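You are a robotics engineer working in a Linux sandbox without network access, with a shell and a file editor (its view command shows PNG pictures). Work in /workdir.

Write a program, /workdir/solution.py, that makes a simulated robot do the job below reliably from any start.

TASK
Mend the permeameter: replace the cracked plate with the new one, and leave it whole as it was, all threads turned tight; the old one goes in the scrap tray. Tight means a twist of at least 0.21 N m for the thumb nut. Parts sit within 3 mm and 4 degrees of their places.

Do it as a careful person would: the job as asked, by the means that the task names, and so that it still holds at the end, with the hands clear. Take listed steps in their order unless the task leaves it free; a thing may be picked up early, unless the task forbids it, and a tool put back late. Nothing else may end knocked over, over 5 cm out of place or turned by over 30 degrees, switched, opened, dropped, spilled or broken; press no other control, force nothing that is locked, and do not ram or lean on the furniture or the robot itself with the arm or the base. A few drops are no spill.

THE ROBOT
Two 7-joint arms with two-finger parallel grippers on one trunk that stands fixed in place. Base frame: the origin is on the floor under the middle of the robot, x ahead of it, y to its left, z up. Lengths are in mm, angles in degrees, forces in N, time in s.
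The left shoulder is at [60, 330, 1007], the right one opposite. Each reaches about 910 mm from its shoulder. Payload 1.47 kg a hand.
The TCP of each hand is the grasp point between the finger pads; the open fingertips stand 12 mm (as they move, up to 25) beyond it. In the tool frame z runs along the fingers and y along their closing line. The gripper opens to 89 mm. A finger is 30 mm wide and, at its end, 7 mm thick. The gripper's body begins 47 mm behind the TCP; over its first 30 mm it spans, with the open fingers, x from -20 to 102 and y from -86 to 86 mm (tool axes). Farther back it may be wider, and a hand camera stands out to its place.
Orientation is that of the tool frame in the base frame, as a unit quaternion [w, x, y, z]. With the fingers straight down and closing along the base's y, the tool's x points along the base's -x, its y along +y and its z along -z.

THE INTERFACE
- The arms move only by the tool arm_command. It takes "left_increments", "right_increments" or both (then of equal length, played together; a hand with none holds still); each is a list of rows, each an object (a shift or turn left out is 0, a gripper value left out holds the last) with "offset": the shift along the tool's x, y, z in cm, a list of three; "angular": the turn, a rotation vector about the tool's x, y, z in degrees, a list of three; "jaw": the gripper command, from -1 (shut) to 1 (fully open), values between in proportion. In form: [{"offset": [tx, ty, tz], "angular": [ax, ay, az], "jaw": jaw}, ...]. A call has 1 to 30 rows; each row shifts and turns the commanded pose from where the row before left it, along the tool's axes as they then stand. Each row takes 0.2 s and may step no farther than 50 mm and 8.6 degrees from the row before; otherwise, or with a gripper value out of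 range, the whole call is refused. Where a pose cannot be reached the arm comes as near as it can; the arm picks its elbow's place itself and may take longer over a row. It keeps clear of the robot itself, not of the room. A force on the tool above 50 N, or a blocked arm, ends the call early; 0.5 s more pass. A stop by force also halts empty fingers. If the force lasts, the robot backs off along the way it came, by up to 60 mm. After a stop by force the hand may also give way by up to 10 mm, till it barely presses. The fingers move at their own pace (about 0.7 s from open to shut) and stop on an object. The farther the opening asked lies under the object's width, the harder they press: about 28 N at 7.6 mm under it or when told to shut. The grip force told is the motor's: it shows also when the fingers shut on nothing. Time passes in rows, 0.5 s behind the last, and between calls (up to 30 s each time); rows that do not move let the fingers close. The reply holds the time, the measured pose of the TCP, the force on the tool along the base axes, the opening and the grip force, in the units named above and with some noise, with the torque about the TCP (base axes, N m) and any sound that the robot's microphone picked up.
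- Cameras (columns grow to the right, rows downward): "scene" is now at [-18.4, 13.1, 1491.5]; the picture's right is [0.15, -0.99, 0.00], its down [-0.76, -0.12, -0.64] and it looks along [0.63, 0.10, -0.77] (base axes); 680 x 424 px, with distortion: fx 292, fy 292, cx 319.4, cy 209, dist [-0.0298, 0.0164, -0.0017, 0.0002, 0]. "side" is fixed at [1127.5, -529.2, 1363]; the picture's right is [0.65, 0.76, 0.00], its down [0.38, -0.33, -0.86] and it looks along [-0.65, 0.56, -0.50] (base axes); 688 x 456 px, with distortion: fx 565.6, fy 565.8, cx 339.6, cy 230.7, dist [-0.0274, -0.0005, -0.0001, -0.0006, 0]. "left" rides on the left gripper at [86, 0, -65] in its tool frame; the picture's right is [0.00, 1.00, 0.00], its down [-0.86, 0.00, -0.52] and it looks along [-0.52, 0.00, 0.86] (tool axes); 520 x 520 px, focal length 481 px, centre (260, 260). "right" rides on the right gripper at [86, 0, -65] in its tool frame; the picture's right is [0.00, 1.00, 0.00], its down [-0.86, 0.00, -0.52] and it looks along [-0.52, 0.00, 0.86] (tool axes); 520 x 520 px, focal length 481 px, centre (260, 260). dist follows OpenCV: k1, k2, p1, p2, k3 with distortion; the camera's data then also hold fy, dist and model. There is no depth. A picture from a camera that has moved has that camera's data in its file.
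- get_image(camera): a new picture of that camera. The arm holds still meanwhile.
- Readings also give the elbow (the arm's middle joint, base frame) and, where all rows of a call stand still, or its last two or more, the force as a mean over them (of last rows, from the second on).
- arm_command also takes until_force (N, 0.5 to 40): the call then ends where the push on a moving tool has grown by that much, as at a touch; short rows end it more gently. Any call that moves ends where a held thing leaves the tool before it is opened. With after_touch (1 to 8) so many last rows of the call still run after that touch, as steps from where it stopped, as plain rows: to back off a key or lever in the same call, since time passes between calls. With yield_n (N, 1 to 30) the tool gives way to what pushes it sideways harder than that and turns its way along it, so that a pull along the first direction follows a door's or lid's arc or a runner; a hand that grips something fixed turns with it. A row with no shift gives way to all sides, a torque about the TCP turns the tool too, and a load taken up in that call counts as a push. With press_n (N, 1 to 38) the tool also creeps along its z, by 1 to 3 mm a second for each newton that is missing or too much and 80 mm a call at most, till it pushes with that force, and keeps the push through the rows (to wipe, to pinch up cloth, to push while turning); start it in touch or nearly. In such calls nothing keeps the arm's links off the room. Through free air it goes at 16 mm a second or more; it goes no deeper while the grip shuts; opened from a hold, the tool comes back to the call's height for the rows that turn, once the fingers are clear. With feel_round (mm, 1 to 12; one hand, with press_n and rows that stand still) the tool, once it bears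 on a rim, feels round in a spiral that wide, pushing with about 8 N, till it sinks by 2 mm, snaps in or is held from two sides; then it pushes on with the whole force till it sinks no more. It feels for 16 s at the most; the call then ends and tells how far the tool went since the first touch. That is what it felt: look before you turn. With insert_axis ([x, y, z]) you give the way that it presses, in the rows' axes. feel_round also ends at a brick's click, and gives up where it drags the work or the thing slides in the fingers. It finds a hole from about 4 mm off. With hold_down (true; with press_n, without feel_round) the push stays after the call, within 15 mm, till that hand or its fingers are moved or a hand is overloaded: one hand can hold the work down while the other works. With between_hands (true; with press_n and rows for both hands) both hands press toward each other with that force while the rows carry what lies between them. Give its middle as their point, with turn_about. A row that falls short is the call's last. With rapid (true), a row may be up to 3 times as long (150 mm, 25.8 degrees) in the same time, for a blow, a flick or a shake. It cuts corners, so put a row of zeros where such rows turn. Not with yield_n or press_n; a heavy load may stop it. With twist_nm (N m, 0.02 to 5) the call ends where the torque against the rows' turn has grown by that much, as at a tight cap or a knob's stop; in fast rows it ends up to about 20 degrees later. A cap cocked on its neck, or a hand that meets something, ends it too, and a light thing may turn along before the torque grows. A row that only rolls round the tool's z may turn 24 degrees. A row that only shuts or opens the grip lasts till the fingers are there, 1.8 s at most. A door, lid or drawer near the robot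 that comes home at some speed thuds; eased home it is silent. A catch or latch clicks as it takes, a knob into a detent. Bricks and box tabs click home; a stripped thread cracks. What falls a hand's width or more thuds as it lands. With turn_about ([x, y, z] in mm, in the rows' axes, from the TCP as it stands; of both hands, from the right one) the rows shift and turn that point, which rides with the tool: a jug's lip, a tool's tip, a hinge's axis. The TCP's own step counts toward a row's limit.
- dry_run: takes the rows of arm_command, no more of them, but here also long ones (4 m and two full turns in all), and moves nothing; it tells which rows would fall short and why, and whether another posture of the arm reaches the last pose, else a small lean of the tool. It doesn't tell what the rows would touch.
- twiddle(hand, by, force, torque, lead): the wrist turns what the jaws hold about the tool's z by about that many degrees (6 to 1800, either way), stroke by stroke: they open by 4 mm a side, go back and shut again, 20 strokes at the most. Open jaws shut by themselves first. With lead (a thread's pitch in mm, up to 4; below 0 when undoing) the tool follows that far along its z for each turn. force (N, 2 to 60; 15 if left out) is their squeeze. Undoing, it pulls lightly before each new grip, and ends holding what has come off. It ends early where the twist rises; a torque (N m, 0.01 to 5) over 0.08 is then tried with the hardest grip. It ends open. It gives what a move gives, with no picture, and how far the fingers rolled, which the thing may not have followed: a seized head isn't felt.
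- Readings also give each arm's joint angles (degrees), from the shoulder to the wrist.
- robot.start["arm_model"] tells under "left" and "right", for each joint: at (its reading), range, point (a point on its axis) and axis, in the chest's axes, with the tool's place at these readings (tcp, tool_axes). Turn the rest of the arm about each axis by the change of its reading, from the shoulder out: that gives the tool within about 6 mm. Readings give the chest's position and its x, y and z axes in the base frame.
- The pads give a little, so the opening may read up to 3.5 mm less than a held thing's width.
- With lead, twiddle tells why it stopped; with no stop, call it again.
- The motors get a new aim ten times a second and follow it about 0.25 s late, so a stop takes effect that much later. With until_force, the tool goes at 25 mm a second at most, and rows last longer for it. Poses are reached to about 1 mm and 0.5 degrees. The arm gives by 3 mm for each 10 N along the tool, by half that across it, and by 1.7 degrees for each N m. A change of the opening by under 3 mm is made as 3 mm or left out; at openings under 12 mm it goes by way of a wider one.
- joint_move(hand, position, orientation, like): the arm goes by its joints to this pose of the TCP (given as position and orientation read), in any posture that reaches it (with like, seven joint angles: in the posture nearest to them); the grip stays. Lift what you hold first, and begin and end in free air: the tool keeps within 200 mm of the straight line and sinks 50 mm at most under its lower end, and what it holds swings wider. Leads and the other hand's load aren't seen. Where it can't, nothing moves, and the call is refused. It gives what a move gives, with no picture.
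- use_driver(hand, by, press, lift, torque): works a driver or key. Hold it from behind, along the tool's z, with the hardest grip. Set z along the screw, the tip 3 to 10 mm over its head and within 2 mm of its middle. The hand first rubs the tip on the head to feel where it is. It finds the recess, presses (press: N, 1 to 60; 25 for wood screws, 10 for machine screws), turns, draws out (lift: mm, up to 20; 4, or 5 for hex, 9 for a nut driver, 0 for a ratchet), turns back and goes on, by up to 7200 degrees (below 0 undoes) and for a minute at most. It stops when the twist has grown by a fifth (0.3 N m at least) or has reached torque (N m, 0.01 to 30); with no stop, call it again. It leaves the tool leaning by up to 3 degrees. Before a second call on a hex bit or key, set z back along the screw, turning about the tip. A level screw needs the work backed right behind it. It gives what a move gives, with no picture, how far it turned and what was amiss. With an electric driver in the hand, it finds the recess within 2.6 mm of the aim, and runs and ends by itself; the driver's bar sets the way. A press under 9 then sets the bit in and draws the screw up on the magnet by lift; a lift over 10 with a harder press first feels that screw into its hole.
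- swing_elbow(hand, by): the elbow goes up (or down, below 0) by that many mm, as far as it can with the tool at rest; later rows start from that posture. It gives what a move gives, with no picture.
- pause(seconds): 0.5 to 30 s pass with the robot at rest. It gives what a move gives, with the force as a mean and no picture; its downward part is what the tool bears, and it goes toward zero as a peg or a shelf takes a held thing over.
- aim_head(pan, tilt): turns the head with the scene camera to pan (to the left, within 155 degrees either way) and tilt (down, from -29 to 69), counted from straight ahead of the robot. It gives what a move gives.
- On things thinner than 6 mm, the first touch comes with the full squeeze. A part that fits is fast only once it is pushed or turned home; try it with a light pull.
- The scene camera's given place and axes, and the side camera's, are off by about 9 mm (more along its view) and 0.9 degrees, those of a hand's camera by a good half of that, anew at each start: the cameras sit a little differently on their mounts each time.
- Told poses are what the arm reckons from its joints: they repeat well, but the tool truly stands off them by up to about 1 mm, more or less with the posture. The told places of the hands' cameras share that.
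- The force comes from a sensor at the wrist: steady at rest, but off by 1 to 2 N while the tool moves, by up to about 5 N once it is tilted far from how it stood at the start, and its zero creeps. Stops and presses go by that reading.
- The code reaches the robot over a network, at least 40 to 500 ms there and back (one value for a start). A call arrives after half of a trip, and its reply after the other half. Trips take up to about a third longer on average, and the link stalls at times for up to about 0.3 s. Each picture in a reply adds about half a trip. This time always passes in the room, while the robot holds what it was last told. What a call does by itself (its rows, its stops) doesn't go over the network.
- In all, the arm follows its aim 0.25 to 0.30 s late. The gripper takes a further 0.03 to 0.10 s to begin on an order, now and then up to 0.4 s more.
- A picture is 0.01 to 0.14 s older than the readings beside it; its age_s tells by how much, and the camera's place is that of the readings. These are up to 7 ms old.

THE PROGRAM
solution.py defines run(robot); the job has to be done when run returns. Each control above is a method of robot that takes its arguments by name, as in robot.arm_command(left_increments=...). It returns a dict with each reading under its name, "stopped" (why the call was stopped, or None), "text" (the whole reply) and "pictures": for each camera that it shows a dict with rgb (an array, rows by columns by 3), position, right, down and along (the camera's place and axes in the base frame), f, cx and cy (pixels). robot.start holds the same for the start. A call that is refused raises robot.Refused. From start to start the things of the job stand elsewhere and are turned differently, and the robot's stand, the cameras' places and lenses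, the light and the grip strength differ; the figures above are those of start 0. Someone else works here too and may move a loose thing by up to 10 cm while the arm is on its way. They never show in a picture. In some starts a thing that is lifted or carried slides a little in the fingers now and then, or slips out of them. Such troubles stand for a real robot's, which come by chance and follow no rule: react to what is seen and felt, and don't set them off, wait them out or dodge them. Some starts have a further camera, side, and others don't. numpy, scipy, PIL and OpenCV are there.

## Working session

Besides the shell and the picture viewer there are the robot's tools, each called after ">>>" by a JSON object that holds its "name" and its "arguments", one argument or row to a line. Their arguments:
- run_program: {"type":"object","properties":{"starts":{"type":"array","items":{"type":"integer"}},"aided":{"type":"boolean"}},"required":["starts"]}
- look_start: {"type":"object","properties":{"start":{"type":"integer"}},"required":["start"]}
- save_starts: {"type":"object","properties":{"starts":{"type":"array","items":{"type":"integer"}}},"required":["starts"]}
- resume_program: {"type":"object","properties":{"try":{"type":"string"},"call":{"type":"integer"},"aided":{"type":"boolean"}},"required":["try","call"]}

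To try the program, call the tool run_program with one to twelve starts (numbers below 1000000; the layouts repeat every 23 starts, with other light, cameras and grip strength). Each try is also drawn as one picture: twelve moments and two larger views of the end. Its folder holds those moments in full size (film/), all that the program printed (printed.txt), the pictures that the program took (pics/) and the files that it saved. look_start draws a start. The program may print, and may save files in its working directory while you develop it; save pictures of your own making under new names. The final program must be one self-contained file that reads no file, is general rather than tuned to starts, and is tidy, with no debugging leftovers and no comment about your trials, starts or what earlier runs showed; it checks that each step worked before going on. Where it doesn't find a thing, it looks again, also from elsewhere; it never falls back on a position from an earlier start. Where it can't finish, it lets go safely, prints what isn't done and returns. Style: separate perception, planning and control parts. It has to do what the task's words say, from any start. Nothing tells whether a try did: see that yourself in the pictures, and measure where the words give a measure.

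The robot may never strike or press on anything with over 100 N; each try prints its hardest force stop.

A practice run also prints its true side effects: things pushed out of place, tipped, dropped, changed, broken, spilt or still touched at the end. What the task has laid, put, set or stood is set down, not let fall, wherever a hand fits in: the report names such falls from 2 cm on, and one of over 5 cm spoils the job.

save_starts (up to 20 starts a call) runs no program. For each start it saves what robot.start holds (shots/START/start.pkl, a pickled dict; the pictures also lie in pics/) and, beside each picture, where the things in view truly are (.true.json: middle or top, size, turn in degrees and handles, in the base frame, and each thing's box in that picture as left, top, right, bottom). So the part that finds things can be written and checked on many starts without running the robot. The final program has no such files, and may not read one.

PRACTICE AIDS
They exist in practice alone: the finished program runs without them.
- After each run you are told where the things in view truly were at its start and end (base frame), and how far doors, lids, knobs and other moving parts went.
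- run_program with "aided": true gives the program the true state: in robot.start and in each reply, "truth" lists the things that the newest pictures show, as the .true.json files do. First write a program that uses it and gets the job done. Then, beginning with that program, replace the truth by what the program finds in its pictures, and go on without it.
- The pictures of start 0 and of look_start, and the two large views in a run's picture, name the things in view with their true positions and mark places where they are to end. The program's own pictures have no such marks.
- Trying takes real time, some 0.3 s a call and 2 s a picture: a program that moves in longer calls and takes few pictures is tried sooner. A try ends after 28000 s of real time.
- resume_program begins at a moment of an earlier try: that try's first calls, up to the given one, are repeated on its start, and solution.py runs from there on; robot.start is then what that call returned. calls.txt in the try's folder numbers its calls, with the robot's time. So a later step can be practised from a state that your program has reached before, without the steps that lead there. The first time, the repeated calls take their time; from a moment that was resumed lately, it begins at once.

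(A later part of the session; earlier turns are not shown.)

```bash
cd /workdir && cat src/p3_see.py
```

```text
# ======================================================================
# PERCEPTION
# ======================================================================

SEARCH_REACH = 130.0


def finger_boxes(opening):
    return [Prism(rectangle(34, 46, 0, sign * (opening / 2 + 22.5)), -50, fingertip(opening) + 1.5, "") for sign in (1, -1)]


def hidden(eye, points, prisms):
    """Which of the points the prisms hide from the eye; all in the prisms' frame."""
    rays = points - eye
    ends = 1 - 0.8 / np.linalg.norm(rays, axis=1)
    out = np.zeros(len(points), bool)
    for prism in prisms:
        if prism.high <= prism.low:
            continue
        normals, offsets = prism.faces
        rate = rays @ normals.T
        cut = (offsets - 0.3 - normals @ eye) / np.where(np.abs(rate) < 1e-9, 1e-9, rate)
        enter = np.where(rate < 0, cut, 0).max(1)
        leave = np.where(rate >= 0, cut, np.inf).min(1)
        out |= enter < np.minimum(leave, ends)
    return out


class Picture:
    """A picture with its camera. `screens` are (pose, prisms) known to stand in the view; `cast` is the camera's tint."""

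    def __init__(self, data, tcp=None, opening=None, mount=np.eye(4), cast=None):
        axes = Rotation.from_matrix(np.column_stack([data["right"], data["down"], data["along"]])).as_matrix()
        self.told, self.screens = pose(data["position"], axes), []
        if tcp is not None:
            self.tool = pose(tcp, axes @ CAMERA[:3, :3].T)
            self.told, self.screens = self.tool @ CAMERA, [(self.tool, finger_boxes(opening))]
        self.camera = self.told @ mount
        self.focal = np.array([data["f"], data.get("fy", data["f"])])
        self.centre = np.array([data["cx"], data["cy"]])
        self.distortion = np.array(data.get("dist", np.zeros(5)), float)
        self.rgb = cv2.GaussianBlur(np.float32(data["rgb"]), (0, 0), 0.7)
        self.tones, self.cast = self._tones(cv2.GaussianBlur(self.rgb, (0, 0), 0.8), cast)
        self.colours = {}
        self.grain = float(np.median(np.linalg.norm(self.rgb[:, 2:] - self.rgb[:, :-2], axis=2))) / 2

    @staticmethod
    def _tones(rgb, cast):
        """Log brightness, red over green and red over blue, counted from the grey of the bench; and that grey's tint."""
        log = np.log(rgb + 4)
        tones = np.dstack([log.mean(2), log[..., 0] - log[..., 1], log[..., 0] - log[..., 2]])
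        sample = tones[::3, ::3].reshape(-1, 3)
        tint = np.abs(sample[:, 1:] - (np.median(sample[:, 1:], 0) if cast is None else cast)).max(1)
        greys = sample[tint <= max(0.25, np.percentile(tint, 2))]
        grey = np.median(greys[greys[:, 0] > np.percentile(greys[:, 0], 70) - 0.5], 0)
        return tones - grey, grey[1:] if cast is None else cast

    def project(self, points):
        local = apply(inverse(self.camera), points)
        x, y = np.moveaxis(local[..., :2] / np.maximum(local[..., 2:], 1.0), -1, 0)
        k1, k2, p1, p2, k3 = self.distortion
        r2 = np.minimum(x * x + y * y, 4.0)
        gain = 1 + r2 * (k1 + r2 * (k2 + r2 * k3))
        bent = np.stack([x * gain + 2 * p1 * x * y + p2 * (r2 + 2 * x * x), y * gain + p1 * (r2 + 2 * y * y) + 2 * p2 * x * y], -1)
        return bent * self.focal + self.centre

    def shows(self, points, margin=3):
        pixels = self.project(points)
        out = np.all((pixels >= margin) & (pixels <= np.array(self.rgb.shape[1::-1]) - 1 - margin), axis=1)
        for place, prisms in self.screens:
            back = inverse(place)
            out[out] = ~hidden(apply(back, self.camera[:3, 3]), apply(back, points[out]), prisms)
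        return out

    @staticmethod
    def sample(layer, pixels):
        return cv2.remap(layer, np.float32(pixels), None, cv2.INTER_LINEAR, borderMode=cv2.BORDER_REPLICATE)

    def colour(self, name):
        """How much each pixel looks like the named colour, from 0 to 1."""
        if name in self.colours:
            return self.colours[name]
        light, red, warm = np.moveaxis(self.tones, -1, 0)

        def above(value, limit, width):
            return np.clip((value - limit) / width + 0.5, 0, 1)

        self.colours[name] = np.float32({
            "blue": lambda: above(-warm, 0.5, 0.3),
            "red": lambda: above(red, 0.62, 0.2),
            "brown": lambda: above(warm, 0.33, 0.15) * above(-red, -0.55, 0.1),
            "black": lambda: above(-light, 0.45, 0.3) * above(-np.abs(warm), -0.3, 0.15),
            "dark": lambda: above(-light, 0.25, 0.2) * above(-np.abs(warm), -0.3, 0.15),
            "white": lambda: above(light, 0.1, 0.25) * above(warm, 0.07, 0.08) * above(-warm, -0.32, 0.1),
            "pale": lambda: above(light, -0.6, 0.3) * above(-np.abs(warm - 0.17), -0.18, 0.1),
        }[name]())
        return self.colours[name]


def visible_edges(picture, shape, place, rough=False):
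    """Points and tangents, in the part's frame, of the edges that the picture should show.

    If `rough`, only the outline of what has the part's colour.
    """
    eye = apply(inverse(place), picture.camera[:3, 3])
    pixel = np.linalg.norm(eye - shape.level * UP) / picture.focal[0]
    points, tangents = [np.zeros((0, 3))], [np.zeros((0, 3))]
    for prism in shape.prisms:
        wanted = prism.edges if not rough else "fsb" if "c" in prism.edges else ""
        flat, along = along_outline(prism.outline, 6 * pixel)
        scale = (prism.high - prism.low) / (pixel * np.linalg.norm(eye - prism.high * UP))
        wall = scale * np.sum((eye[:2] - flat) * along[:, ::-1] * [1, -1], 1)
        for name, level, keep in (("t", prism.high, (wall <= 0.5) | (wall > 4)), ("f", prism.high, wall <= 0.5), ("b", prism.low, wall > 0.5)):
            if name in wanted:
                points.append(np.column_stack([flat[keep], np.full(keep.sum(), level)]))
                tangents.append(np.column_stack([along[keep], np.zeros(keep.sum())]))
        middle = prism.outline.mean(0) - eye[:2]
        angle = wrap(np.degrees(np.arctan2(*(prism.outline - eye[:2]).T[::-1])) - bearing(middle))
        count = int(scale * np.linalg.norm(middle) / 6)
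        if "s" in wanted and count and np.ptp(angle) < 150:
            levels = prism.low + (np.arange(count) + 0.5) / count * (prism.high - prism.low)
            for corner, sign in ((angle.argmin(), 1), (angle.argmax(), -1)):
                points.append(np.column_stack([np.tile(prism.outline[corner], (count, 1)), levels]))
                tangents.append(np.tile(sign * UP, (count, 1)))
    points, tangents = np.vstack(points), np.vstack(tangents)
    keep = picture.shows(apply(place, points)) & ~hidden(eye, points, shape.prisms)
    return points[keep], tangents[keep]


def edge_offsets(picture, pixels, normals, window, colour=None):
    """Along each outward normal: the way to the likeliest edge within about `window` pixels, and its weight.

    With a colour, only a place where that colour ends counts as an edge.
    """
    steps = np.arange(-np.ceil(2 * window) - 2, np.ceil(2 * window) + 3)
    line = pixels[:, None] + steps[:, None] * normals[:, None]
    across = (normals[:, ::-1] * [1, -1])[:, None]
    layer = picture.colour(colour) if colour else picture.rgb
    profile = np.mean([picture.sample(layer, line + k * across) for k in (-1.2, 0, 1.2)], 0)
    drop = (profile[:, :-2] - profile[:, 2:]) / 2
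    slope, floor = (drop, 0.05) if colour else (np.linalg.norm(drop, axis=2), 1.0 + 1.5 * picture.grain)
    before, peak, after, steps = slope[:, :-2], slope[:, 1:-1], slope[:, 2:], steps[2:-2]
    merit = (peak >= before) * (peak > after) * np.sqrt(np.maximum(peak - floor, 0)) * np.exp(-0.5 * (steps / window) ** 2)
    best = np.arange(len(pixels)), merit.argmax(1)
    bend = np.minimum(before[best] - 2 * peak[best] + after[best], -1e-6)
    offset = steps[best[1]] + np.clip(0.5 * (before[best] - after[best]) / bend, -0.5, 0.5)
    return offset, (merit[best] > 0) * np.clip((peak[best] - floor) / (2 * floor), 0, 1)


def twist(vector):
    return pose(vector[:3], rot(vector[3:]))


@dataclass
class Fit:
    place: np.ndarray
    mount: np.ndarray
    support: float      # the share of the model's edges that were found where they should be
    edges: int


def fit_edges(pictures, shape, guess, spread, mount_spread=np.zeros(6), rough=False):
    """Shift the part (and, if allowed, the camera on its mount) till its edges lie on those of the pictures.

    The spreads say how far each of x, y, z and the three turns may be off, in the part's or camera's axes.
    A rough guess is first drawn to the outline of the part's colour.
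    """
    prior = 1 / np.maximum(np.r_[spread, mount_spread], 1e-4) ** 2
    state, found, total = np.zeros(12), 0, 0
    mount = inverse(pictures[0].told) @ pictures[0].camera
    rounds = [(w, shape.colour) for w in (20, 14, 10, 6, 4)] if rough else [(6, None), (4, None)]
    for window, colour in rounds + [(w, None) for w in (3, 2.5, 2, 1.5, 1.2, 1.2)]:
        normal, pull = np.diag(prior), -prior * state
        place, found, total = guess @ twist(state[:6]), 0, 0
        for picture in pictures:
            picture.camera = picture.told @ mount @ twist(state[6:])
            points, tangents = visible_edges(picture, shape, place, bool(colour))
            if not len(points):
                continue
            world = apply(place, points)
            pixels = picture.project(world)
            normals = (picture.project(apply(place, points + 0.1 * tangents)) - pixels)[:, ::-1] * [-1, 1]
            normals /= np.maximum(np.linalg.norm(normals, axis=1, keepdims=True), 1e-9)
            offset, weight = edge_offsets(picture, pixels, normals, window, colour)
            found, total = found + np.sum((weight > 0) * (np.abs(offset) < 1.5)), total + len(points)
            local = apply(inverse(picture.camera), world)
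            by_camera = np.column_stack([normals, -np.sum(normals * local[:, :2], 1) / local[:, 2]]) * picture.focal[0] / local[:, 2:]
            by_part = by_camera @ picture.camera[:3, :3].T @ place[:3, :3]
            slopes = np.hstack([by_part, np.radians(np.cross(points, by_part)), -by_camera, -np.radians(np.cross(local, by_camera))])
            weight = weight / (1 + (offset / (0.7 * window)) ** 2) / (16 if colour else 4)
            normal, pull = normal + slopes.T @ (weight[:, None] * slopes), pull + slopes.T @ (weight * offset)
        state += np.linalg.solve(normal, pull)
    return Fit(guess @ twist(state[:6]), mount @ twist(state[6:]), found / max(total, 1), total)


def level_grid(middle, reach, step, z):
    """Points of a level square, indexed [y, x]."""
    offsets = np.arange(-reach, reach + step / 2, step)
    x, y = np.meshgrid(middle[0] + offsets, middle[1] + offsets)
    return np.dstack([x, y, np.full_like(x, z)])


def stamp(outline, yaw, step, grow=0.0):
    """A turned outline, grown by a margin, as a mask on a grid."""
    half = int((np.linalg.norm(outline, axis=1).max() + 14) / step) + 1
    corners = outline @ rot(yaw * UP)[:2, :2].T / step + half
    mask = cv2.fillPoly(np.zeros((2 * half + 1,) * 2, np.uint8), [np.int32(np.round(corners * 16))], 1, shift=4)
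    return ndimage.distance_transform_edt(mask == 0) * step <= grow


def blobs(picture, shape, floor, middle, reach, count=3):
    """The likeliest places of a part standing at height `floor`, by the colour and outline of its face."""
    step = max(2.0, reach / 100)
    grid = level_grid(middle, reach + 80, step, floor + shape.level)
    seen = np.float32(picture.shows(grid.reshape(-1, 3)).reshape(grid.shape[:2]))
    colour = picture.sample(picture.colour(shape.colour), picture.project(grid)) * seen

    def mean_over(mask):
        kernel = np.float32(mask) / mask.sum()
        share = cv2.filter2D(seen, -1, kernel, borderType=cv2.BORDER_CONSTANT)
        return cv2.filter2D(colour, -1, kernel, borderType=cv2.BORDER_CONSTANT) / np.maximum(share, 0.2), share

    yaws = np.arange(0, 180, 7.5) if shape.period == 180 else [0.0]
    scores = []
    for yaw in yaws:
        inside, share = mean_over(stamp(shape.face, yaw, step))
        around, _ = mean_over(stamp(shape.face, yaw, step, 12) & ~stamp(shape.face, yaw, step, 2))
        scores.append((inside - around) * np.clip(share / 0.7, 0, 1))
    best, turn = np.max(scores, 0), np.argmax(scores, 0)
    best[np.linalg.norm(grid[..., :2] - middle[:2], axis=2) > reach] = 0
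    found = []
    while len(found) < count and best.max() > 0.25:
        cell = np.unravel_index(best.argmax(), best.shape)
        found.append((float(best[cell]), upright(grid[cell] - shape.level * UP, yaws[turn[cell]])))
        best[np.linalg.norm(grid - grid[cell], axis=2) < 1.5 * np.linalg.norm(shape.face, axis=1).min()] = 0
    return found


def purity(picture, shape, place):
    """How much of the part's visible face has the part's colour; white may lie in shade, and black may gleam."""
    points = face_points(shape.face, shape.level, (0.5, 0.65, 0.8))
    eye = apply(inverse(place), picture.camera[:3, 3])
    points = apply(place, points[picture.shows(apply(place, points)) & ~hidden(eye, points, shape.prisms)])
    if len(points) < 8:
        return 0.0
    colour = picture.colour({"white": "pale", "black": "dark"}.get(shape.colour, shape.colour))
    return float(picture.sample(colour, picture.project(points)[None]).mean())


def best_fit(picture, shape, guesses, spread, rough=False):
    """The best of the fits from several guesses, or None if none has both the edges and the colour."""
    if shape is NUT:
        guesses = [guess @ upright((0, 0, 0), turn) for guess in guesses for turn in (0, 17, 34)]
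    fits = [fit_edges([picture], shape, guess, spread, rough=rough) for guess in guesses]
    fits = [fit for fit in fits if fit.edges >= 22 and fit.support > 0.62 and purity(picture, shape, fit.place) > 0.55]
    return max(fits, key=lambda fit: fit.support, default=None)


def find(picture, shape, expected, reach, depth=0.3, possible=lambda point: True):
    """Where an upright part stands, within `reach` of where it is expected; None if it is not seen.

    `depth` is how far its height may seem to be off; `possible` tells whether it can stand at a point.
    """
    spread = [6, 6, depth, 0, 0, 10 if shape.period else 0]
    fit = best_fit(picture, shape, [expected], spread)
    if fit is None or fit.support < 0.85 or not possible(fit.place[:3, 3]):
        fits = [fit]
        for _, place in blobs(picture, shape, expected[2, 3], expected[:3, 3], reach):
            hidden_turn = shape.period == 180 and len(shape.face) == len(BASE.face)
            turns = np.arange(0, 180, 10) if hidden_turn else [0]
            fits.append(best_fit(picture, shape, [place @ upright((0, 0, 0), turn) for turn in turns], spread, True))
        fits = [f for f in fits if f and possible(f.place[:3, 3])]
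        fit = max(fits, key=lambda f: f.support - span(f.place[:3, 3], expected[:3, 3]) / 1000, default=None)
    if fit is None:
        return None
    turn = wrap(yaw_of(fit.place) - yaw_of(expected), shape.period) if shape.period else 0.0
    return upright(fit.place[:3, 3], yaw_of(expected) + turn)


def find_whole(picture, shape, expected, reach):
    """As `find`, but only if most of the thing is in the picture."""
    place = find(picture, shape, expected, reach)
    rim = face_points(shape.face, shape.level, [1])
    return place if place is not None and picture.shows(apply(place, rim)).mean() > 0.7 else None


def find_cell(picture, stacks, expected):
    """Where the cell stands, if it is seen with one of these stacks of parts on it."""
    shape, spread = cell_shape(stacks[0]), [3, 3, 0, 0, 0, 3]
    fit = fit_edges([picture], shape, expected, spread)
    if fit.support < 0.9:
        guesses = [fit.place @ upright((x, y, 0), turn) for x, y in circle(5, count=6) for turn in (-3, 3)]
        fit = max([fit] + [fit_edges([picture], shape, guess, spread) for guess in guesses], key=lambda f: f.support)
    if fit.edges >= 50 and fit.support > 0.75:
        return fit.place
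    places = (find(picture, cell_shape(stack), expected, SEARCH_REACH) for stack in stacks)
    return next((place for place in places if place is not None), None)


def find_on_cell(picture, part, seat):
    """The pose of a part that lies on the cell, be it seated or caught higher up; None if it is not there."""
    spread = [3, 3, 3, 3, 3, 10 if part.shape.period else 0]
    fit = best_fit(picture, part.shape, [seat], spread)
    if fit is None or fit.support < 0.8:
        rises = np.linspace(0, part.entry - part.seat[2], 5)
        fits = [fit, best_fit(picture, part.shape, [shifted(seat, rise * UP) for rise in rises], [8, 8, 4, 8, 8, spread[5]], True)]
        fit = max((f for f in fits if f), key=lambda f: f.support, default=None)
    if fit is None:
        return None
    height, play = (fit.place[2, 3], 3) if part.shape is NUT else (seat[2, 3], 0)
    if abs(fit.place[2, 3] - height) < 4.5 and tilt_of(fit.place) < 5:
        guesses = [upright([*place[:2, 3], height], yaw_of(fit.place)) for place in (fit.place, seat)]
        level = best_fit(picture, part.shape, guesses, [3, 3, play, 0, 0, spread[5]])
        if level is not None and level.support > min(fit.support - 0.1, 0.8):
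            return level.place
    return fit.place


def find_in_hand(picture, shape, held):
    """A gripped part's pose in the tool's axes, given how it was thought to sit; None if it is not made out.

    The pads leave it free only to slide between them and to tip about their closing line.
    """
    guess, yaw = picture.tool @ held, {HEAD.period: 2, NUT.period: 10}.get(shape.period, 0)
    slides = [(x, 0, z) for x in (0, -4, 4) for z in (0, -3, -6, -9, 3)]
    best, needed = None, 0.0
    for shifts, tips in ((slides[:1], [0]), (slides, [0]), (slides, [-20, -12, -5, 5, 12, 20])):
        guesses = [guess @ pose(shift, rot([0, tip, 0])) for shift in shifts for tip in tips]
        spread = [3, 1.5, 3, 0, 5 * any(tips), yaw]
        fit = best_fit(picture, shape, guesses, spread)
        if fit is not None and fit.support > needed + 0.1 * any(tips):
            best, needed = fit_edges([picture], shape, fit.place, spread), fit.support
        if needed > 0.82:
            break
    if best is None:
        return None
    change = inverse(guess) @ best.place
    tip = np.degrees(np.arctan2(change[0, 2], change[2, 2]))
    return held @ pose(change[:3, 3], rot([0, tip, 0])) @ upright((0, 0, 0), yaw_of(change) if shape is HEAD else 0.0)


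def calibrate(pictures, places, shape):
    """The camera's true seat on the hand, and the part's pose, from views all round and what each of them found."""
    rows = [np.hstack([np.eye(3), -picture.told[:3, :3]]) for picture in pictures] + [np.eye(6)[3:] / 20]
    values = [apply(place, shape.level * UP) for place in places] + [np.zeros(3)]
    solution = np.linalg.lstsq(np.vstack(rows), np.concatenate(values), rcond=None)[0]
    for picture in pictures:
        picture.camera = picture.told @ pose(solution[3:])
    yaw = yaw_of(places[0]) + np.mean([wrap(yaw_of(place) - yaw_of(places[0]), 180) for place in places])
    return fit_edges(pictures, shape, upright(solution[:3] - shape.level * UP, yaw), [4, 4, 4, 0, 0, 3],
                     [4, 4, 6, 0.6, 0.6, 0.6], rough=True)


def plain_votes(picture, grid, start):
    """+1 where the picture shows bare top joined to the cells marked `start`, -1 where it shows anything else."""
    pixels = picture.project(grid)
    seen = picture.shows(grid.reshape(-1, 3)).reshape(grid.shape[:2])
    smooth = cv2.GaussianBlur(picture.tones, (0, 0), max(1.0, picture.focal[0] / 240)) * [1, 3, 3]
    slope = np.sqrt(sum(np.sum(np.gradient(smooth, axis=k) ** 2, 2) for k in (0, 1)))
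    slope = picture.sample(cv2.dilate(np.float32(slope), np.ones((3, 3))), pixels)
    tones = picture.sample(np.float32(smooth), pixels)
    if not np.any(seen & start):
        return np.zeros(grid.shape[:2])
    like = np.abs(tones - np.median(tones[seen & start], 0)).max(2) < 0.33
    plain = ndimage.binary_opening(seen & like & (slope < 0.006 + 2.2 * np.median(slope[seen & start])), iterations=2)
    labels, _ = ndimage.label(plain)
    joined = np.isin(labels, labels[plain & start])
    return np.where(joined, 1.0, -1.0) * ndimage.binary_erosion(seen, iterations=3)
```

```bash
cd /workdir && cat src/p4_plan.py
```

```text
# ======================================================================
# PLANNING
# ======================================================================

TRAVEL_HEIGHT = 172.0       # of the empty hand over the bench: it then clears the cell
CARRY_HEIGHT = 35.0         # of a held part: it clears the tray, and has not far to fall should it slip
CARRY_STEP = 37.0           # the longest row with a held part; near the bench they are a third of that
ROLLS = (180, 160, 200, 140, 220, 120, 240, 100, 260, 80, 280, 60, 300)     # at 180 the hand's camera points outward
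LEANS = tuple(range(0, 34, 2))
DETOURS = (0, 45, -45, 90, -90, 140, -140)
GATE = 85.0                 # how far to the side a part has left the cell
NEAREST_REACH = 380.0       # from the shoulder
LEAST_SLACK = -14.0         # as much as leaning the hand makes up for at a nut
MAP_STEP = 4.0


def azimuth(side, point):
    return bearing(point - SHOULDER[side])


def slack(side, tool):
    """How far the arm is from its full stretch at this pose."""
    axis = tool[:3, 2]
    arm = tool[:3, 3] - WRIST_BACK * axis - SHOULDER[side]
    along = arm @ axis
    return ARM_LENGTH - np.hypot(along, np.linalg.norm(arm - along * axis) - WRIST_ASIDE)


def in_reach(side, tool, pivot):
    """The pose, leaned outward about a point by as much as the arm needs to reach it."""
    for _ in range(40):
        if slack(side, tool) < 5:
            tool = turned_about(tool, pivot, lean_toward(azimuth(side, pivot), 1.0))
    return tool


def raised_to(side, tool, z):
    tool = at_height(tool, z)
    return in_reach(side, tool, tool[:3, 3])


def aloft(side, tool, level):
    """The pose, raised to travel over a bench at this level."""
    return raised_to(side, tool, max(level + TRAVEL_HEIGHT, tool[2, 3]))


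def rest_pose(side, roll):
    """Up and to the side, out of the other arm's way and of the head's view."""
    point = SHOULDER[side] + [270, np.copysign(100, SHOULDER[side][1]), 113]
    return tool_pose(point, azimuth(side, point) + np.clip(roll, 60, 300))


def way(side, roll, corners, step, turn):
    """Poses along straight legs, turning the way round that keeps the wrist, now at this roll, off its limit."""
    tools = [corners[0]]
    for start, end in zip(corners, corners[1:]):
        (yaw0, swing0), (yaw1, swing1) = yaw_and_swing(start), yaw_and_swing(end)
        now, then = azimuth(side, start[:3, 3]) + roll, azimuth(side, end[:3, 3])
        yaw0, yaw1 = now + wrap(yaw0 - now), then + (yaw1 - then) % 360
        shift = end[:3, 3] - start[:3, 3]
        if abs(wrap(yaw1 - yaw0)) < 3 and np.linalg.norm(shift[:2]) < 10:
            yaw1 = yaw0 + wrap(yaw1 - yaw0)
        count = int(max(np.linalg.norm(shift) / step, np.hypot(yaw1 - yaw0, np.linalg.norm(swing1 - swing0)) / turn)) + 1
        tools += [tool_pose(start[:3, 3] + t * shift, yaw0 + t * (yaw1 - yaw0), swing0 + t * (swing1 - swing0))
                  for t in np.arange(1, count + 1) / count]
        roll = yaw1 - then
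    return tools


def stride(a, b):
    """The level way from one pose to another, or the way that takes as long as their turn."""
    return max(span(a[:3, 3], b[:3, 3]), abs(wrap(yaw_of(a) - yaw_of(b))) * CARRY_STEP / 8, 1.0)


def view_pose(side, target, level, distance, roll, pitch=0.0, aside=0.0):
    """A pose from which the hand's camera looks at a point, or a little aside of it; None if there is none."""
    yaw = azimuth(side, target) + roll
    turn = tool_pose((0, 0, 0), yaw, lean_toward(yaw, pitch))
    for away in np.arange(distance, distance + 130, 10):
        tool = in_reach(side, shifted(turn, target - apply(turn @ CAMERA, [aside, 0, away])), target)
        if tool[2, 3] > level + TRAVEL_HEIGHT - 10:
            return tool if slack(side, tool) >= 5 and tilt_of(tool) < 36 else None
    return None


def views_all_round(side, target, level, backward):
    views = [(220, 50, 0, 30), (190, 115, 12, -30), (230, 180, -8, 0), (190, 245, 12, 30), (220, 310, -8, -30)]
    return [view_pose(side, target, level, *view) for view in views[::-1 if backward else 1]]


def nominal_hold(part, lean=0.0):
    """The part's pose in the tool's axes, when gripped with the fingers leaning about their closing line."""
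    tool, tip = tool_pose((0, 0, 0), 0.0, lean_toward(180, lean)), fingertip(part.width)
    pinch, lowest = apply(tool, [[-min(0.4 * lean, 8), 0, tip], [-15, 0, tip]])
    return inverse(shifted(tool, [-pinch[0], 0, part.tips - lowest[2]]))


def tipped(held, lean):
    """The hold with which a plate is leaned further than it was gripped, its lower edge on the floor."""
    return held @ inverse(turned_about(np.eye(4), [27, 0, 0], lean_toward(180, lean)))


def tool_for(side, held, point, roll):
    """The tool's pose when the part that it holds stands at a point."""
    return upright(point, azimuth(side, point) + roll) @ inverse(held)


def tool_over(side, part, held, point, yaw):
    """As `tool_for`, but by the hand's yaw; at the arm's full stretch, hand and part lean a little."""
    return in_reach(side, upright(point, yaw) @ inverse(held), point + (part.tips + 6) * UP)


def rolls_along(side, place):
    """The rolls at which the pads are parallel to a thing's long side, the easiest first."""
    roll = (yaw_of(place) - azimuth(side, place[:3, 3])) % 180
    return sorted((r for r in (roll, roll + 180) if 40 <= r <= 320), key=lambda r: abs(r - 180))


def lean_needed(side, part, point):
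    fits = (lean for lean in LEANS if slack(side, tool_for(side, nominal_hold(part, lean), point, 180)) >= 7)
    return next(fits, np.inf)


def nut_slack(side, cell):
    """The arm's slack where it has to lift the farther nut straight off its post."""
    return min(slack(side, tool_pose(apply(cell, [x, 0, POST_TOP + 35]), 0.0)) for x in (-POST_X, POST_X))


def drawn_near(side, cell):
    """The place to which the cell has to be slid for this arm to work on it."""
    while nut_slack(side, cell) < 3:
        cell = shifted(cell, -direction(azimuth(side, cell[:3, 3])))
    return cell


def gaps(points, solids):
    """How far each point is from the solids, given as (pose, prisms), or from the room below them."""
    least = np.full(len(points), np.inf)
    for place, prisms in solids:
        local = apply(inverse(place), points)
        for normals, offsets in (prism.faces for prism in prisms):
            least = np.minimum(least, (local @ normals[:-1].T - offsets[:-1]).max(1))
    return least


class Bench:
    """What is known of the bench and of the things on it."""

    def __init__(self):
        self.nuts = [Part("thumb nut", NUT, 31, 3.0, (x, 0, 93), POST_TOP) for x in (POST_X, -POST_X)]
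        self.head = Part("head", HEAD, 32, 12.5, (0, 0, 71), POST_TOP - HEAD_DISC_TOP)
        self.ring = Part("soil ring", RING, 54, 16.0, (0, 0, 31), PIN_TOP)
        self.old_plate = Part("cracked plate", OLD_PLATE, 54, 0.5, (0, 0, GASKET_TOP), PIN_TOP)
        self.new_plate = Part("new plate", NEW_PLATE, 54, 0.5, (0, 0, GASKET_TOP), PIN_TOP)
        self.tray = Part("scrap tray", TRAY)
        self.stack = [self.old_plate, self.ring, self.head, *self.nuts]     # what is on the base, from the bottom up
        self.loose = [self.new_plate, self.tray]                            # what stands on the bench
        self.cell = Part("cell", cell_shape(self.stack, untouched=True))
        self.level = USUAL_BENCH_HEIGHT
        self.grid = None
        self.room = self.inland = self.headroom = None      # maps of the distance to anything, to the edge, and to unknown things

    def seat_of(self, part):
        return self.cell.place @ pose(part.seat)

    def in_tray(self, point):
        return self.tray.place is not None and bool(np.all(np.abs(apply(inverse(self.tray.place), point)[:2]) < [55, 38]))

    def standing(self, part, place):
        """The pose, brought to the height of the bench or of the tray's floor."""
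        return at_height(place, self.level + TRAY_FLOOR * (part is not self.tray and self.in_tray(place[:3, 3])))

    def others(self, *but):
        return [(part.place, TRAY_WALLS if part is self.tray else part.shape.prisms)
                for part in self.loose if part not in but and part.place is not None]

    def solids(self, *but):
        return [(self.cell.place, CELL_BULK)] + self.others(*but)

    def cell_solid(self):
        return self.cell.place, cell_shape(self.stack).prisms

    def screens(self, sought):
        """The things that are high enough to hide something."""
        return self.others(sought, self.old_plate, self.new_plate, *self.nuts)

    def may_stand(self, part, point):
        """A thing can't stand within the cell, and one nut is not to be taken for the other."""
        twins = [(other.place, other.shape.prisms) for other in self.loose if other is not part and other.shape is part.shape]
        return part is self.cell or gaps(point[None], twins + [self.cell_solid()])[0] > 5

    def chart(self, close_ups, overview):
        """Map the bare top, and whatever else stands on it, from pictures taken round the cell."""
        self.grid = level_grid(self.cell.place[:3, 3], 560, MAP_STEP, self.level)
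        apart = gaps(self.grid.reshape(-1, 3), self.solids()).reshape(self.grid.shape[:2])
        start = (apart > 15) & (np.linalg.norm(self.grid - self.cell.place[:3, 3], axis=2) < 110)
        for picture in (*close_ups, overview):
            picture.screens += [(self.cell.place, self.cell.shape.prisms)] + self.others()
        near = sum(plain_votes(picture, self.grid, start) for picture in close_ups)
        votes = near + 0.5 * plain_votes(overview, self.grid, start)
        bare = (votes > 0) & ndimage.binary_dilation(near > 0, iterations=3)
        strange = ndimage.binary_opening((votes < 0) & (apart > 35) & np.maximum.accumulate(bare, axis=1), iterations=7)
        top = cv2.fillConvexPoly(np.zeros(bare.shape, np.uint8), cv2.convexHull(cv2.findNonZero(np.uint8(bare | (apart < 20)))), 1)
        self.room, self.inland = (ndimage.distance_transform_edt(area) * MAP_STEP for area in (bare, top))
        self.headroom = (ndimage.distance_transform_edt(~strange) - ndimage.distance_transform_edt(strange)) * MAP_STEP

    def read(self, layer, points):
        cells = (points[:, :2] - self.grid[0, 0, :2]) / MAP_STEP
        return ndimage.map_coordinates(layer, cells.T[::-1], order=1)

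    def rule_out(self, point):
        self.room = np.minimum(self.room, np.maximum(np.linalg.norm(self.grid - point, axis=2) - 30, 0))

    def clearance(self, tool, part, solids):
        """Room round the open hand. Unknown things are taken to rise steeply; they count against a pose but don't forbid it."""
        points = apply(tool, hand_points(part.opening))
        unknown = np.min(self.read(self.headroom, points) + 0.5 * (points[:, 2] - self.level))
        return min(gaps(points, solids).min(), max(unknown, 1.0))

    def plan_reach(self, side, part, holds, point, rolls, solids):
        """The first hold and pose in reach with room for the hand, else the roomiest; None if there is none."""
        best, most = None, 0.0
        for held, roll in itertools.product(holds, rolls):
            tool = tool_for(side, held, point, roll)
            room = self.clearance(tool, part, solids) if slack(side, tool) >= 6 else 0.0
            if room >= 8:
                return held, tool
            if room > most:
                best, most = (held, tool), room
        return best

    def plan_grip(self, side, part, leans):
        rolls = rolls_along(side, part.place) if part.shape is HEAD else ROLLS
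        return self.plan_reach(side, part, [nominal_hold(part, lean) for lean in leans], part.place[:3, 3], rolls, self.solids(part))

    def plan_scrap(self, side, held):
        point = apply(self.tray.place, TRAY_FLOOR * UP)
        return self.plan_reach(side, self.old_plate, [tipped(held, lean) for lean in LEANS[:8]], point, ROLLS, self.solids())

    def plan_cell(self, side, part, point, held=None):
        """In the cell the fingers pass between the pins, across the line of the posts."""
        yaw = azimuth(side, self.cell.place[:3, 3]) + rolls_along(side, self.cell.place)[0]
        return tool_over(side, part, nominal_hold(part) if held is None else held, point, yaw)

    def gates(self, part, points):
        """By way of where a part gets from the cell to each point: one that can stay low passes between the posts."""
        side = np.sign(apply(inverse(self.cell.place), points)[..., 1:2])
        return self.cell.place[:3, 3] + GATE * (part.entry == PIN_TOP) * side * self.cell.place[:3, 1]

    def lane(self, part, point):
        """The strips of bench that a part passes over between the cell and a point."""
        gate, width = self.gates(part, point), 2 * np.linalg.norm(part.shape.face, axis=1).max()
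        return [(upright((gate + end) / 2, bearing(end - gate)), [Prism(rectangle(span(gate, end) + width / 2, width), 0, 1)])
                for end in (self.cell.place[:3, 3], point)]

    def plan_parking(self, side, part, held, taker):
        """A pose at which to set a held part down, if possible out of the way of the parts that leave the cell after it."""
        spots, lanes = [], []
        for later in self.stack:
            if later is self.old_plate:
                lanes += self.lane(later, self.tray.place[:3, 3]) + self.lane(later, self.new_plate.place[:3, 3])
            elif not later.thin and (plan := self.free_place(side, later, nominal_hold(later), side, spots, lanes)):
                spots.append((plan[0] @ nominal_hold(later), later.shape.prisms))
                lanes += self.lane(later, plan[1])
        plans = (self.free_place(side, part, held, taker, *kept) for kept in ((spots, lanes), (spots, []), ([], [])))
        return next(filter(None, plans), None)

    def free_place(self, side, part, held, taker, spots, lanes):
        """The tool's pose and the point for a part on bare top, where the taker's arm can grip it from straight above.

        Places that both arms reach are kept for handing the plates over.
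        """
        points = self.grid[::2, ::2][self.room[::2, ::2] > 25]
        gates = self.gates(part, points)
        far = {name: np.linalg.norm(points[:, :2] - shoulder[:2], axis=1) for name, shoulder in SHOULDER.items()}
        solids, rim = self.solids(part) + spots, face_points(part.shape.face, 1.0, [1])
        radius, size = np.linalg.norm(rim, axis=1).min(), np.linalg.norm(rim, axis=1).max()
        cost = np.linalg.norm(points - gates, axis=1)
        if part is self.new_plate:
            cost += np.linalg.norm(points - part.place[:3, 3], axis=1)
        else:
            shared = np.maximum(*far.values())
            cost += np.maximum(760 - shared if taker == side else 3 * (shared - 680), 0)
        cost += 40 * sum(gaps(gates + share * (points - gates), self.others(part)) < size + 8 for share in np.arange(0.1, 1, 0.15))
        holds = [tipped(held, lean) for lean in LEANS[:5]] if part.thin else [held]
        for apart, margin in ((40, 30), (30, 20), (20, 10)):
            good = (gaps(points, solids) > radius + apart) & (self.read(self.room, points) > radius + margin)
            good &= (far[taker] > NEAREST_REACH) & (far[taker] < 700) & (far[side] < 800) & (gaps(points, lanes) > radius + 8)
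            for hold, point in itertools.product(holds, points[good][np.argsort(cost[good])]):
                for roll in ROLLS[:9]:
                    tool = tool_for(side, hold, point, roll)
                    outline = apply(upright(point, azimuth(side, point) + roll), rim)
                    if (slack(side, tool) >= 12 and self.read(self.room, outline).min() >= margin and gaps(outline, lanes).min() >= 8
                            and gaps(outline, solids).min() >= apart and self.clearance(tool, part, solids) >= apart / 2):
                        return tool, point
        return None

    def lowest_safe(self, points):
        """How low each point may be as it passes over the bench."""
        height = np.clip(2 * (8 - self.read(self.headroom, points)), CARRY_HEIGHT, TRAVEL_HEIGHT)
        for place, prisms in [self.cell_solid()] + self.others():
            local = apply(inverse(place), points)
            for prism in prisms:
                normals, offsets = prism.faces
                over = (local @ normals[:-2].T - offsets[:-2]).max(1) < 14
                height[over] = np.maximum(height[over], prism.high + 9)
        return self.level + height

    def hazard(self, side, part, points):
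        """How bad it is to carry a part over each point: should it slip, it is to land flat on the bench."""
        points = points * [1, 1, 0] + self.level * UP
        cramped = np.linalg.norm(points[:, :2] - SHOULDER[side][:2], axis=1) < NEAREST_REACH - 70
        return 1.0 * (gaps(points, self.others(part)) < 12) + 3.0 * ((self.read(self.inland, points) < 15) | cramped)

    def exits(self, tool):
        """Where a part may be taken first, if it is on the cell: nowhere, out to either side, or out over the nearer end."""
        outward, across = (tool - self.cell.place)[:3, 3] * [1, 1, 0], GATE * self.cell.place[:3, 1]
        on_cell = np.linalg.norm(outward) < POST_X + 12
        return [shifted(tool, on_cell * shift) for shift in (0 * UP, across, -across, outward)]

    def plan_carry(self, side, roll, part, held, start, goal):
        """A low way for a held part, round other things and, if that is lower, between the posts; it ends over the goal."""
        underside = apply(held, np.vstack([face_points(prism.outline, prism.low, (1, 0.5)) for prism in part.shape.prisms]))
        points = np.vstack([underside, hand_points(part.width)])
        best, least = None, np.inf
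        for (first, last), detour in itertools.product(zip(self.exits(start), self.exits(goal)), DETOURS):
            tools = way(side, roll, [start, first, last, goal], 12.0, 6.0)
            legs = [len(way(side, roll, leg, 12.0, 6.0)) - 1 for leg in ([start, first], [last, goal])]
            bulge = np.pad(np.sin(np.linspace(0, np.pi, len(tools) - sum(legs))), legs)
            aside = detour * direction(bearing((last - first)[:3, 3]) + 90)
            tools = [shifted(tool, share * aside) for tool, share in zip(tools, bulge)]
            for _ in range(2):
                swept = np.vstack([apply(tool, points) for tool in tools])
                lifts = (self.lowest_safe(swept) - swept[:, 2]).reshape(len(tools), -1).max(1)
                heights = ndimage.maximum_filter1d(lifts + [tool[2, 3] for tool in tools], 3)
                tools = [raised_to(side, tool, z) for tool, z in zip(tools, heights)]
            cost = sum(stride(a, b) * (1 + 16 * self.hazard(side, part, apply(b, underside)).max()
                                       + (((b @ held)[2, 3] - self.level) / 23) ** 2 + tilt_of(b @ held) / 3) for a, b in zip(tools, tools[1:]))
            if cost < least:
                best, least = tools, cost
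        kept = best[:1]
        for tool, after in zip(best[1:], best[2:]):
            low = (tool @ held)[2, 3] < self.level + CARRY_HEIGHT + 10
            if low or stride(kept[-1], after) > CARRY_STEP or np.ptp([each[2, 3] for each in (kept[-1], tool, after)]) > 2:
                kept.append(tool)
        return kept + best[-1:]
```

```bash
cd /workdir && cat src/p5_control.py
```

```text
# ======================================================================
# CONTROL
# ======================================================================

TOUCH = 3.5         # N
SNUG = 0.08         # N m
TIGHT = 0.4         # N m, nearly twice what is asked
UNDO = 0.8          # N m


class Mishap(Exception):
    """A step did not go as it should; it can be tried again."""


class OutOfReach(Mishap):
    """The arm fell short of a pose."""


def rows_through(tools, step):
    """The rows that lead from the first pose through the others."""
    rows = []
    for here, there in zip(tools, tools[1:]):
        change = inverse(here) @ there
        shift, turn = change[:3, 3], rotvec(change[:3, :3])
        count = int(max(np.linalg.norm(shift) / step, np.linalg.norm(turn) / 8.4)) + 1
        rows += [{"offset": (rot(-k * turn / count) @ shift / count / 10).tolist(), "angular": (turn / count).tolist()} for k in range(count)]
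    return rows


class Link:
    """The robot, with its latest readings."""

    def __init__(self, robot):
        self.robot, self.readings = robot, robot.start

    def call(self, name, **arguments):
        try:
            self.readings = getattr(self.robot, name)(**arguments)
        except self.robot.Refused as refusal:
            raise Mishap(f"the robot refused: {refusal}") from refusal
        return self.readings

    def picture(self, camera):
        return self.robot.get_image(camera=camera)["pictures"][camera]

    def look_from_head(self, pan):
        self.call("aim_head", pan=pan, tilt=48)
        return Picture(self.picture("scene"))


class Hand:
    """One arm with its gripper and camera. `load` is the part in its fingers and `held` that part's pose there."""

    def __init__(self, link, side, bench):
        self.link, self.side, self.bench = link, side, bench
        self.aim, self.resting, self.strained = self.pose, False, False
        self.posture = [*self.read("joint angles")[:6].tolist(), 0.0]
        self.mount, self.cast, self.calibrated = np.eye(4), None, False
        self.load, self.held = None, None

    def read(self, name):
        return np.array(self.link.readings[f"{self.side}_{name}"], float)

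    @property
    def pose(self):
        w, x, y, z = self.read("orientation")
        return pose(self.read("position"), Rotation.from_quat([x, y, z, w]).as_matrix())

    @property
    def roll(self):
        return 180 + self.read("joint angles")[6] * (1 if self.side == "left" else -1)

    @property
    def opening(self):
        return float(self.read("grip_width"))

    def grips(self, part):
        return part.width - 5 < self.opening < part.width + 3 and self.read("gripper_force") > 5

    def play(self, rows, **options):
        """Run the rows; tells why they were stopped, if they were."""
        self.resting = False
        for first in range(0, len(rows), 30):
            batch = rows[first:first + 30]
            reply = self.link.call("arm_command", **{f"{self.side}_increments": batch}, **options)
            short = "out of reach" in reply["text"]
            for row in batch:
                self.aim = self.aim @ pose(10 * np.array(row.get("offset", [0, 0, 0])), rot(row.get("angular", [0, 0, 0])))
            if reply["stopped"] or short or "press_n" in options:
                self.aim = self.pose
            if self.load and not self.grips(self.load):
                lost = self.let_go()
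                raise Mishap(f"the {lost.name} slipped out of the fingers")
            if short:
                self.strained = True
                raise OutOfReach("a pose was out of reach")
            if reply["stopped"]:
                return reply["stopped"]
        return None

    def follow(self, tools, step):
        stopped = self.play(rows_through([self.aim, *tools], step))
        if stopped:
            raise Mishap(f"the arm was stopped: {stopped}")

    def move(self, target, step=30.0):
        self.follow(way(self.side, self.roll, [self.aim, target], step, 8.0)[1:], step)

    def carry(self, goal):
        self.follow(self.bench.plan_carry(self.side, self.roll, self.load, self.held, self.aim, goal), CARRY_STEP)

    def feel(self, target, step=1.0, force=TOUCH):
        """Move toward a pose; tells whether something was touched on the way."""
        return self.play(rows_through(way(self.side, self.roll, [self.aim, target], step, 8.0), step), until_force=force) is not None

    def approach(self, target):
        if self.feel(target, 4.0, TOUCH + 1.5):
            raise Mishap("something is in the hand's way")

    def trim(self, target):
        """Take out most of what the arm has fallen short of a pose."""
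        for _ in range(4):
            self.play([{}])
            error = inverse(self.pose) @ target
            shift, turn = error[:3, 3], rotvec(error[:3, :3])
            if np.linalg.norm(shift[:2]) < 0.45 and abs(shift[2]) < 1.0 and np.linalg.norm(turn) < 0.5:
                break
            self.move(self.aim @ pose(0.6 * shift, rot(0.6 * turn)))
        self.aim = target

    def rise(self):
        if self.aim[2, 3] < self.bench.level + TRAVEL_HEIGHT - 12:
            self.move(aloft(self.side, self.aim, self.bench.level), 20.0)

    def hover(self, target):
        if self.strained:
            self.unwind()
        self.rise()
        self.move(aloft(self.side, target, self.bench.level))

    def rest(self):
        if not self.resting:
            self.hover(rest_pose(self.side, self.roll))
            self.resting = True

    def unwind(self):
        """An arm that has fallen short may have run into a joint's limit: lift it, and give it back its first posture."""
        self.aim = self.pose
        with suppress(OutOfReach):
            self.move(raised_to(self.side, self.aim, max(self.aim[2, 3], self.bench.level + TRAVEL_HEIGHT + 120)), 20.0)
        if self.pose[2, 3] > self.bench.level + TRAVEL_HEIGHT + 45:
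            tool = rest_pose(self.side, 180)
            with suppress(Mishap):
                self.link.call("joint_move", hand=self.side, position=tool[:3, 3].tolist(), like=self.posture,
                               orientation=np.roll(Rotation.from_matrix(tool[:3, :3]).as_quat(), 1).tolist())
        self.aim, self.strained = self.pose, False

    def jaws(self, opening):
        self.play([{"jaw": float(np.clip(2 * opening / WIDE_OPEN - 1, -1, 1))}])

    def shut_on(self, part):
        self.jaws(part.width - 15)
        if not self.grips(part):
            raise Mishap(f"the fingers closed to {self.opening:.0f} mm, not on the {part.name}")

    def let_go(self):
        """Open the fingers; the part is then thought to stand where it was held."""
        part, self.load = self.load, None
        place = self.pose @ self.held
        part.place = self.bench.standing(part, upright(place[:3, 3], yaw_of(place)))
        self.bench.loose.append(part)
        self.jaws(part.opening)
        return part

    def look(self):
        """A picture from the hand at rest. The aim is also drawn to the measured pose, from which stops and presses part it."""
        self.play([{}])
        self.aim = shifted(self.aim, 0.5 * (self.pose - self.aim)[:3, 3])
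        picture = Picture(self.link.picture(self.side), self.pose[:3, 3], self.opening, self.mount, self.cast)
        self.cast = picture.cast
        return picture

    def check_hold(self):
        """See how the part sits in the fingers; tells how far it has slid aside or outward from how it was thought to."""
        before, seen = self.held, find_in_hand(self.look(), self.load.shape, self.held)
        self.held = before if seen is None else seen
        aside, _, outward = (self.held - before)[:3, 3]
        return np.hypot(aside, max(outward, 0))

    def touch_down(self, tool, margin):
        """Come down gently on what should be met at this pose; tells how far above it that was."""
        self.approach(shifted(tool, margin * UP))
        if not self.feel(shifted(tool, -(margin + 3) * UP)):
            raise Mishap("there was nothing to be felt below")
        self.play([{}])
        self.aim = self.pose
        return self.aim[2, 3] - tool[2, 3]

    def put_down(self, tool):
        """Lower the held part till it stands, and leave it there."""
        if self.touch_down(tool, 11.0) > 8:
            raise Mishap(f"the {self.load.name} came down on something")
        self.let_go()
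        self.move(shifted(self.aim, 20 * UP), 8.0)
        self.rise()

    def ease_in(self, tool):
        """Lower the held part along its guides; tells whether it has come down to this pose.

        If it catches, it is pressed lightly, and then felt round. A part that slides in the fingers ends a little early.
        """
        if not self.feel(shifted(tool, -4 * UP), 1.3):
            return False
        for allowance, options in ((3.0, {}), (6.0, {"feel_round": 3})):
            if self.pose[2, 3] > tool[2, 3] + allowance:
                self.play([{}] * 10, press_n=8, **options)
        return self.pose[2, 3] < tool[2, 3] + 6.0

    def grasp(self, part, tool, floor):
        """Grip a part from above. A thin one is gripped at a height felt from the floor beside it."""
        if part.thin:
            low = part.tips - floor + (fingertip(part.width) - fingertip(part.opening)) * abs(tool[2, 2])
            error = self.touch_down(shifted(tool, -low * UP), 5.0)
            if error > 4:
                raise Mishap(f"the fingers came down on something beside the {part.name}")
            tool = shifted(tool, error * UP)
            self.move(tool)
        else:
            self.approach(tool)
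        self.shut_on(part)

    def twiddle(self, nut, seat, by, torque):
        """Turn a nut on the post over its seat; tells why that ended early, if it did."""
        calls, raised = int(np.ceil(abs(by) / 900)), nut.place[2, 3] - seat[2]
        for _ in range(calls):
            point = seat + np.clip(raised, 0, THREAD_TRAVEL) * UP
            tool = tool_over(self.side, nut, nominal_hold(nut), point, yaw_and_swing(self.aim)[0])
            self.move(tool)
            self.trim(tool)
            reply = self.link.call("twiddle", hand=self.side, by=float(by / calls), force=15 if by > 0 else 25, torque=torque,
                                   lead=float(np.copysign(PITCH, by)))
            self.aim = self.pose
            if reply["stopped"]:
                return reply["stopped"]
            raised -= reply["fingers rolled"] / 360 * PITCH
        return ""
```

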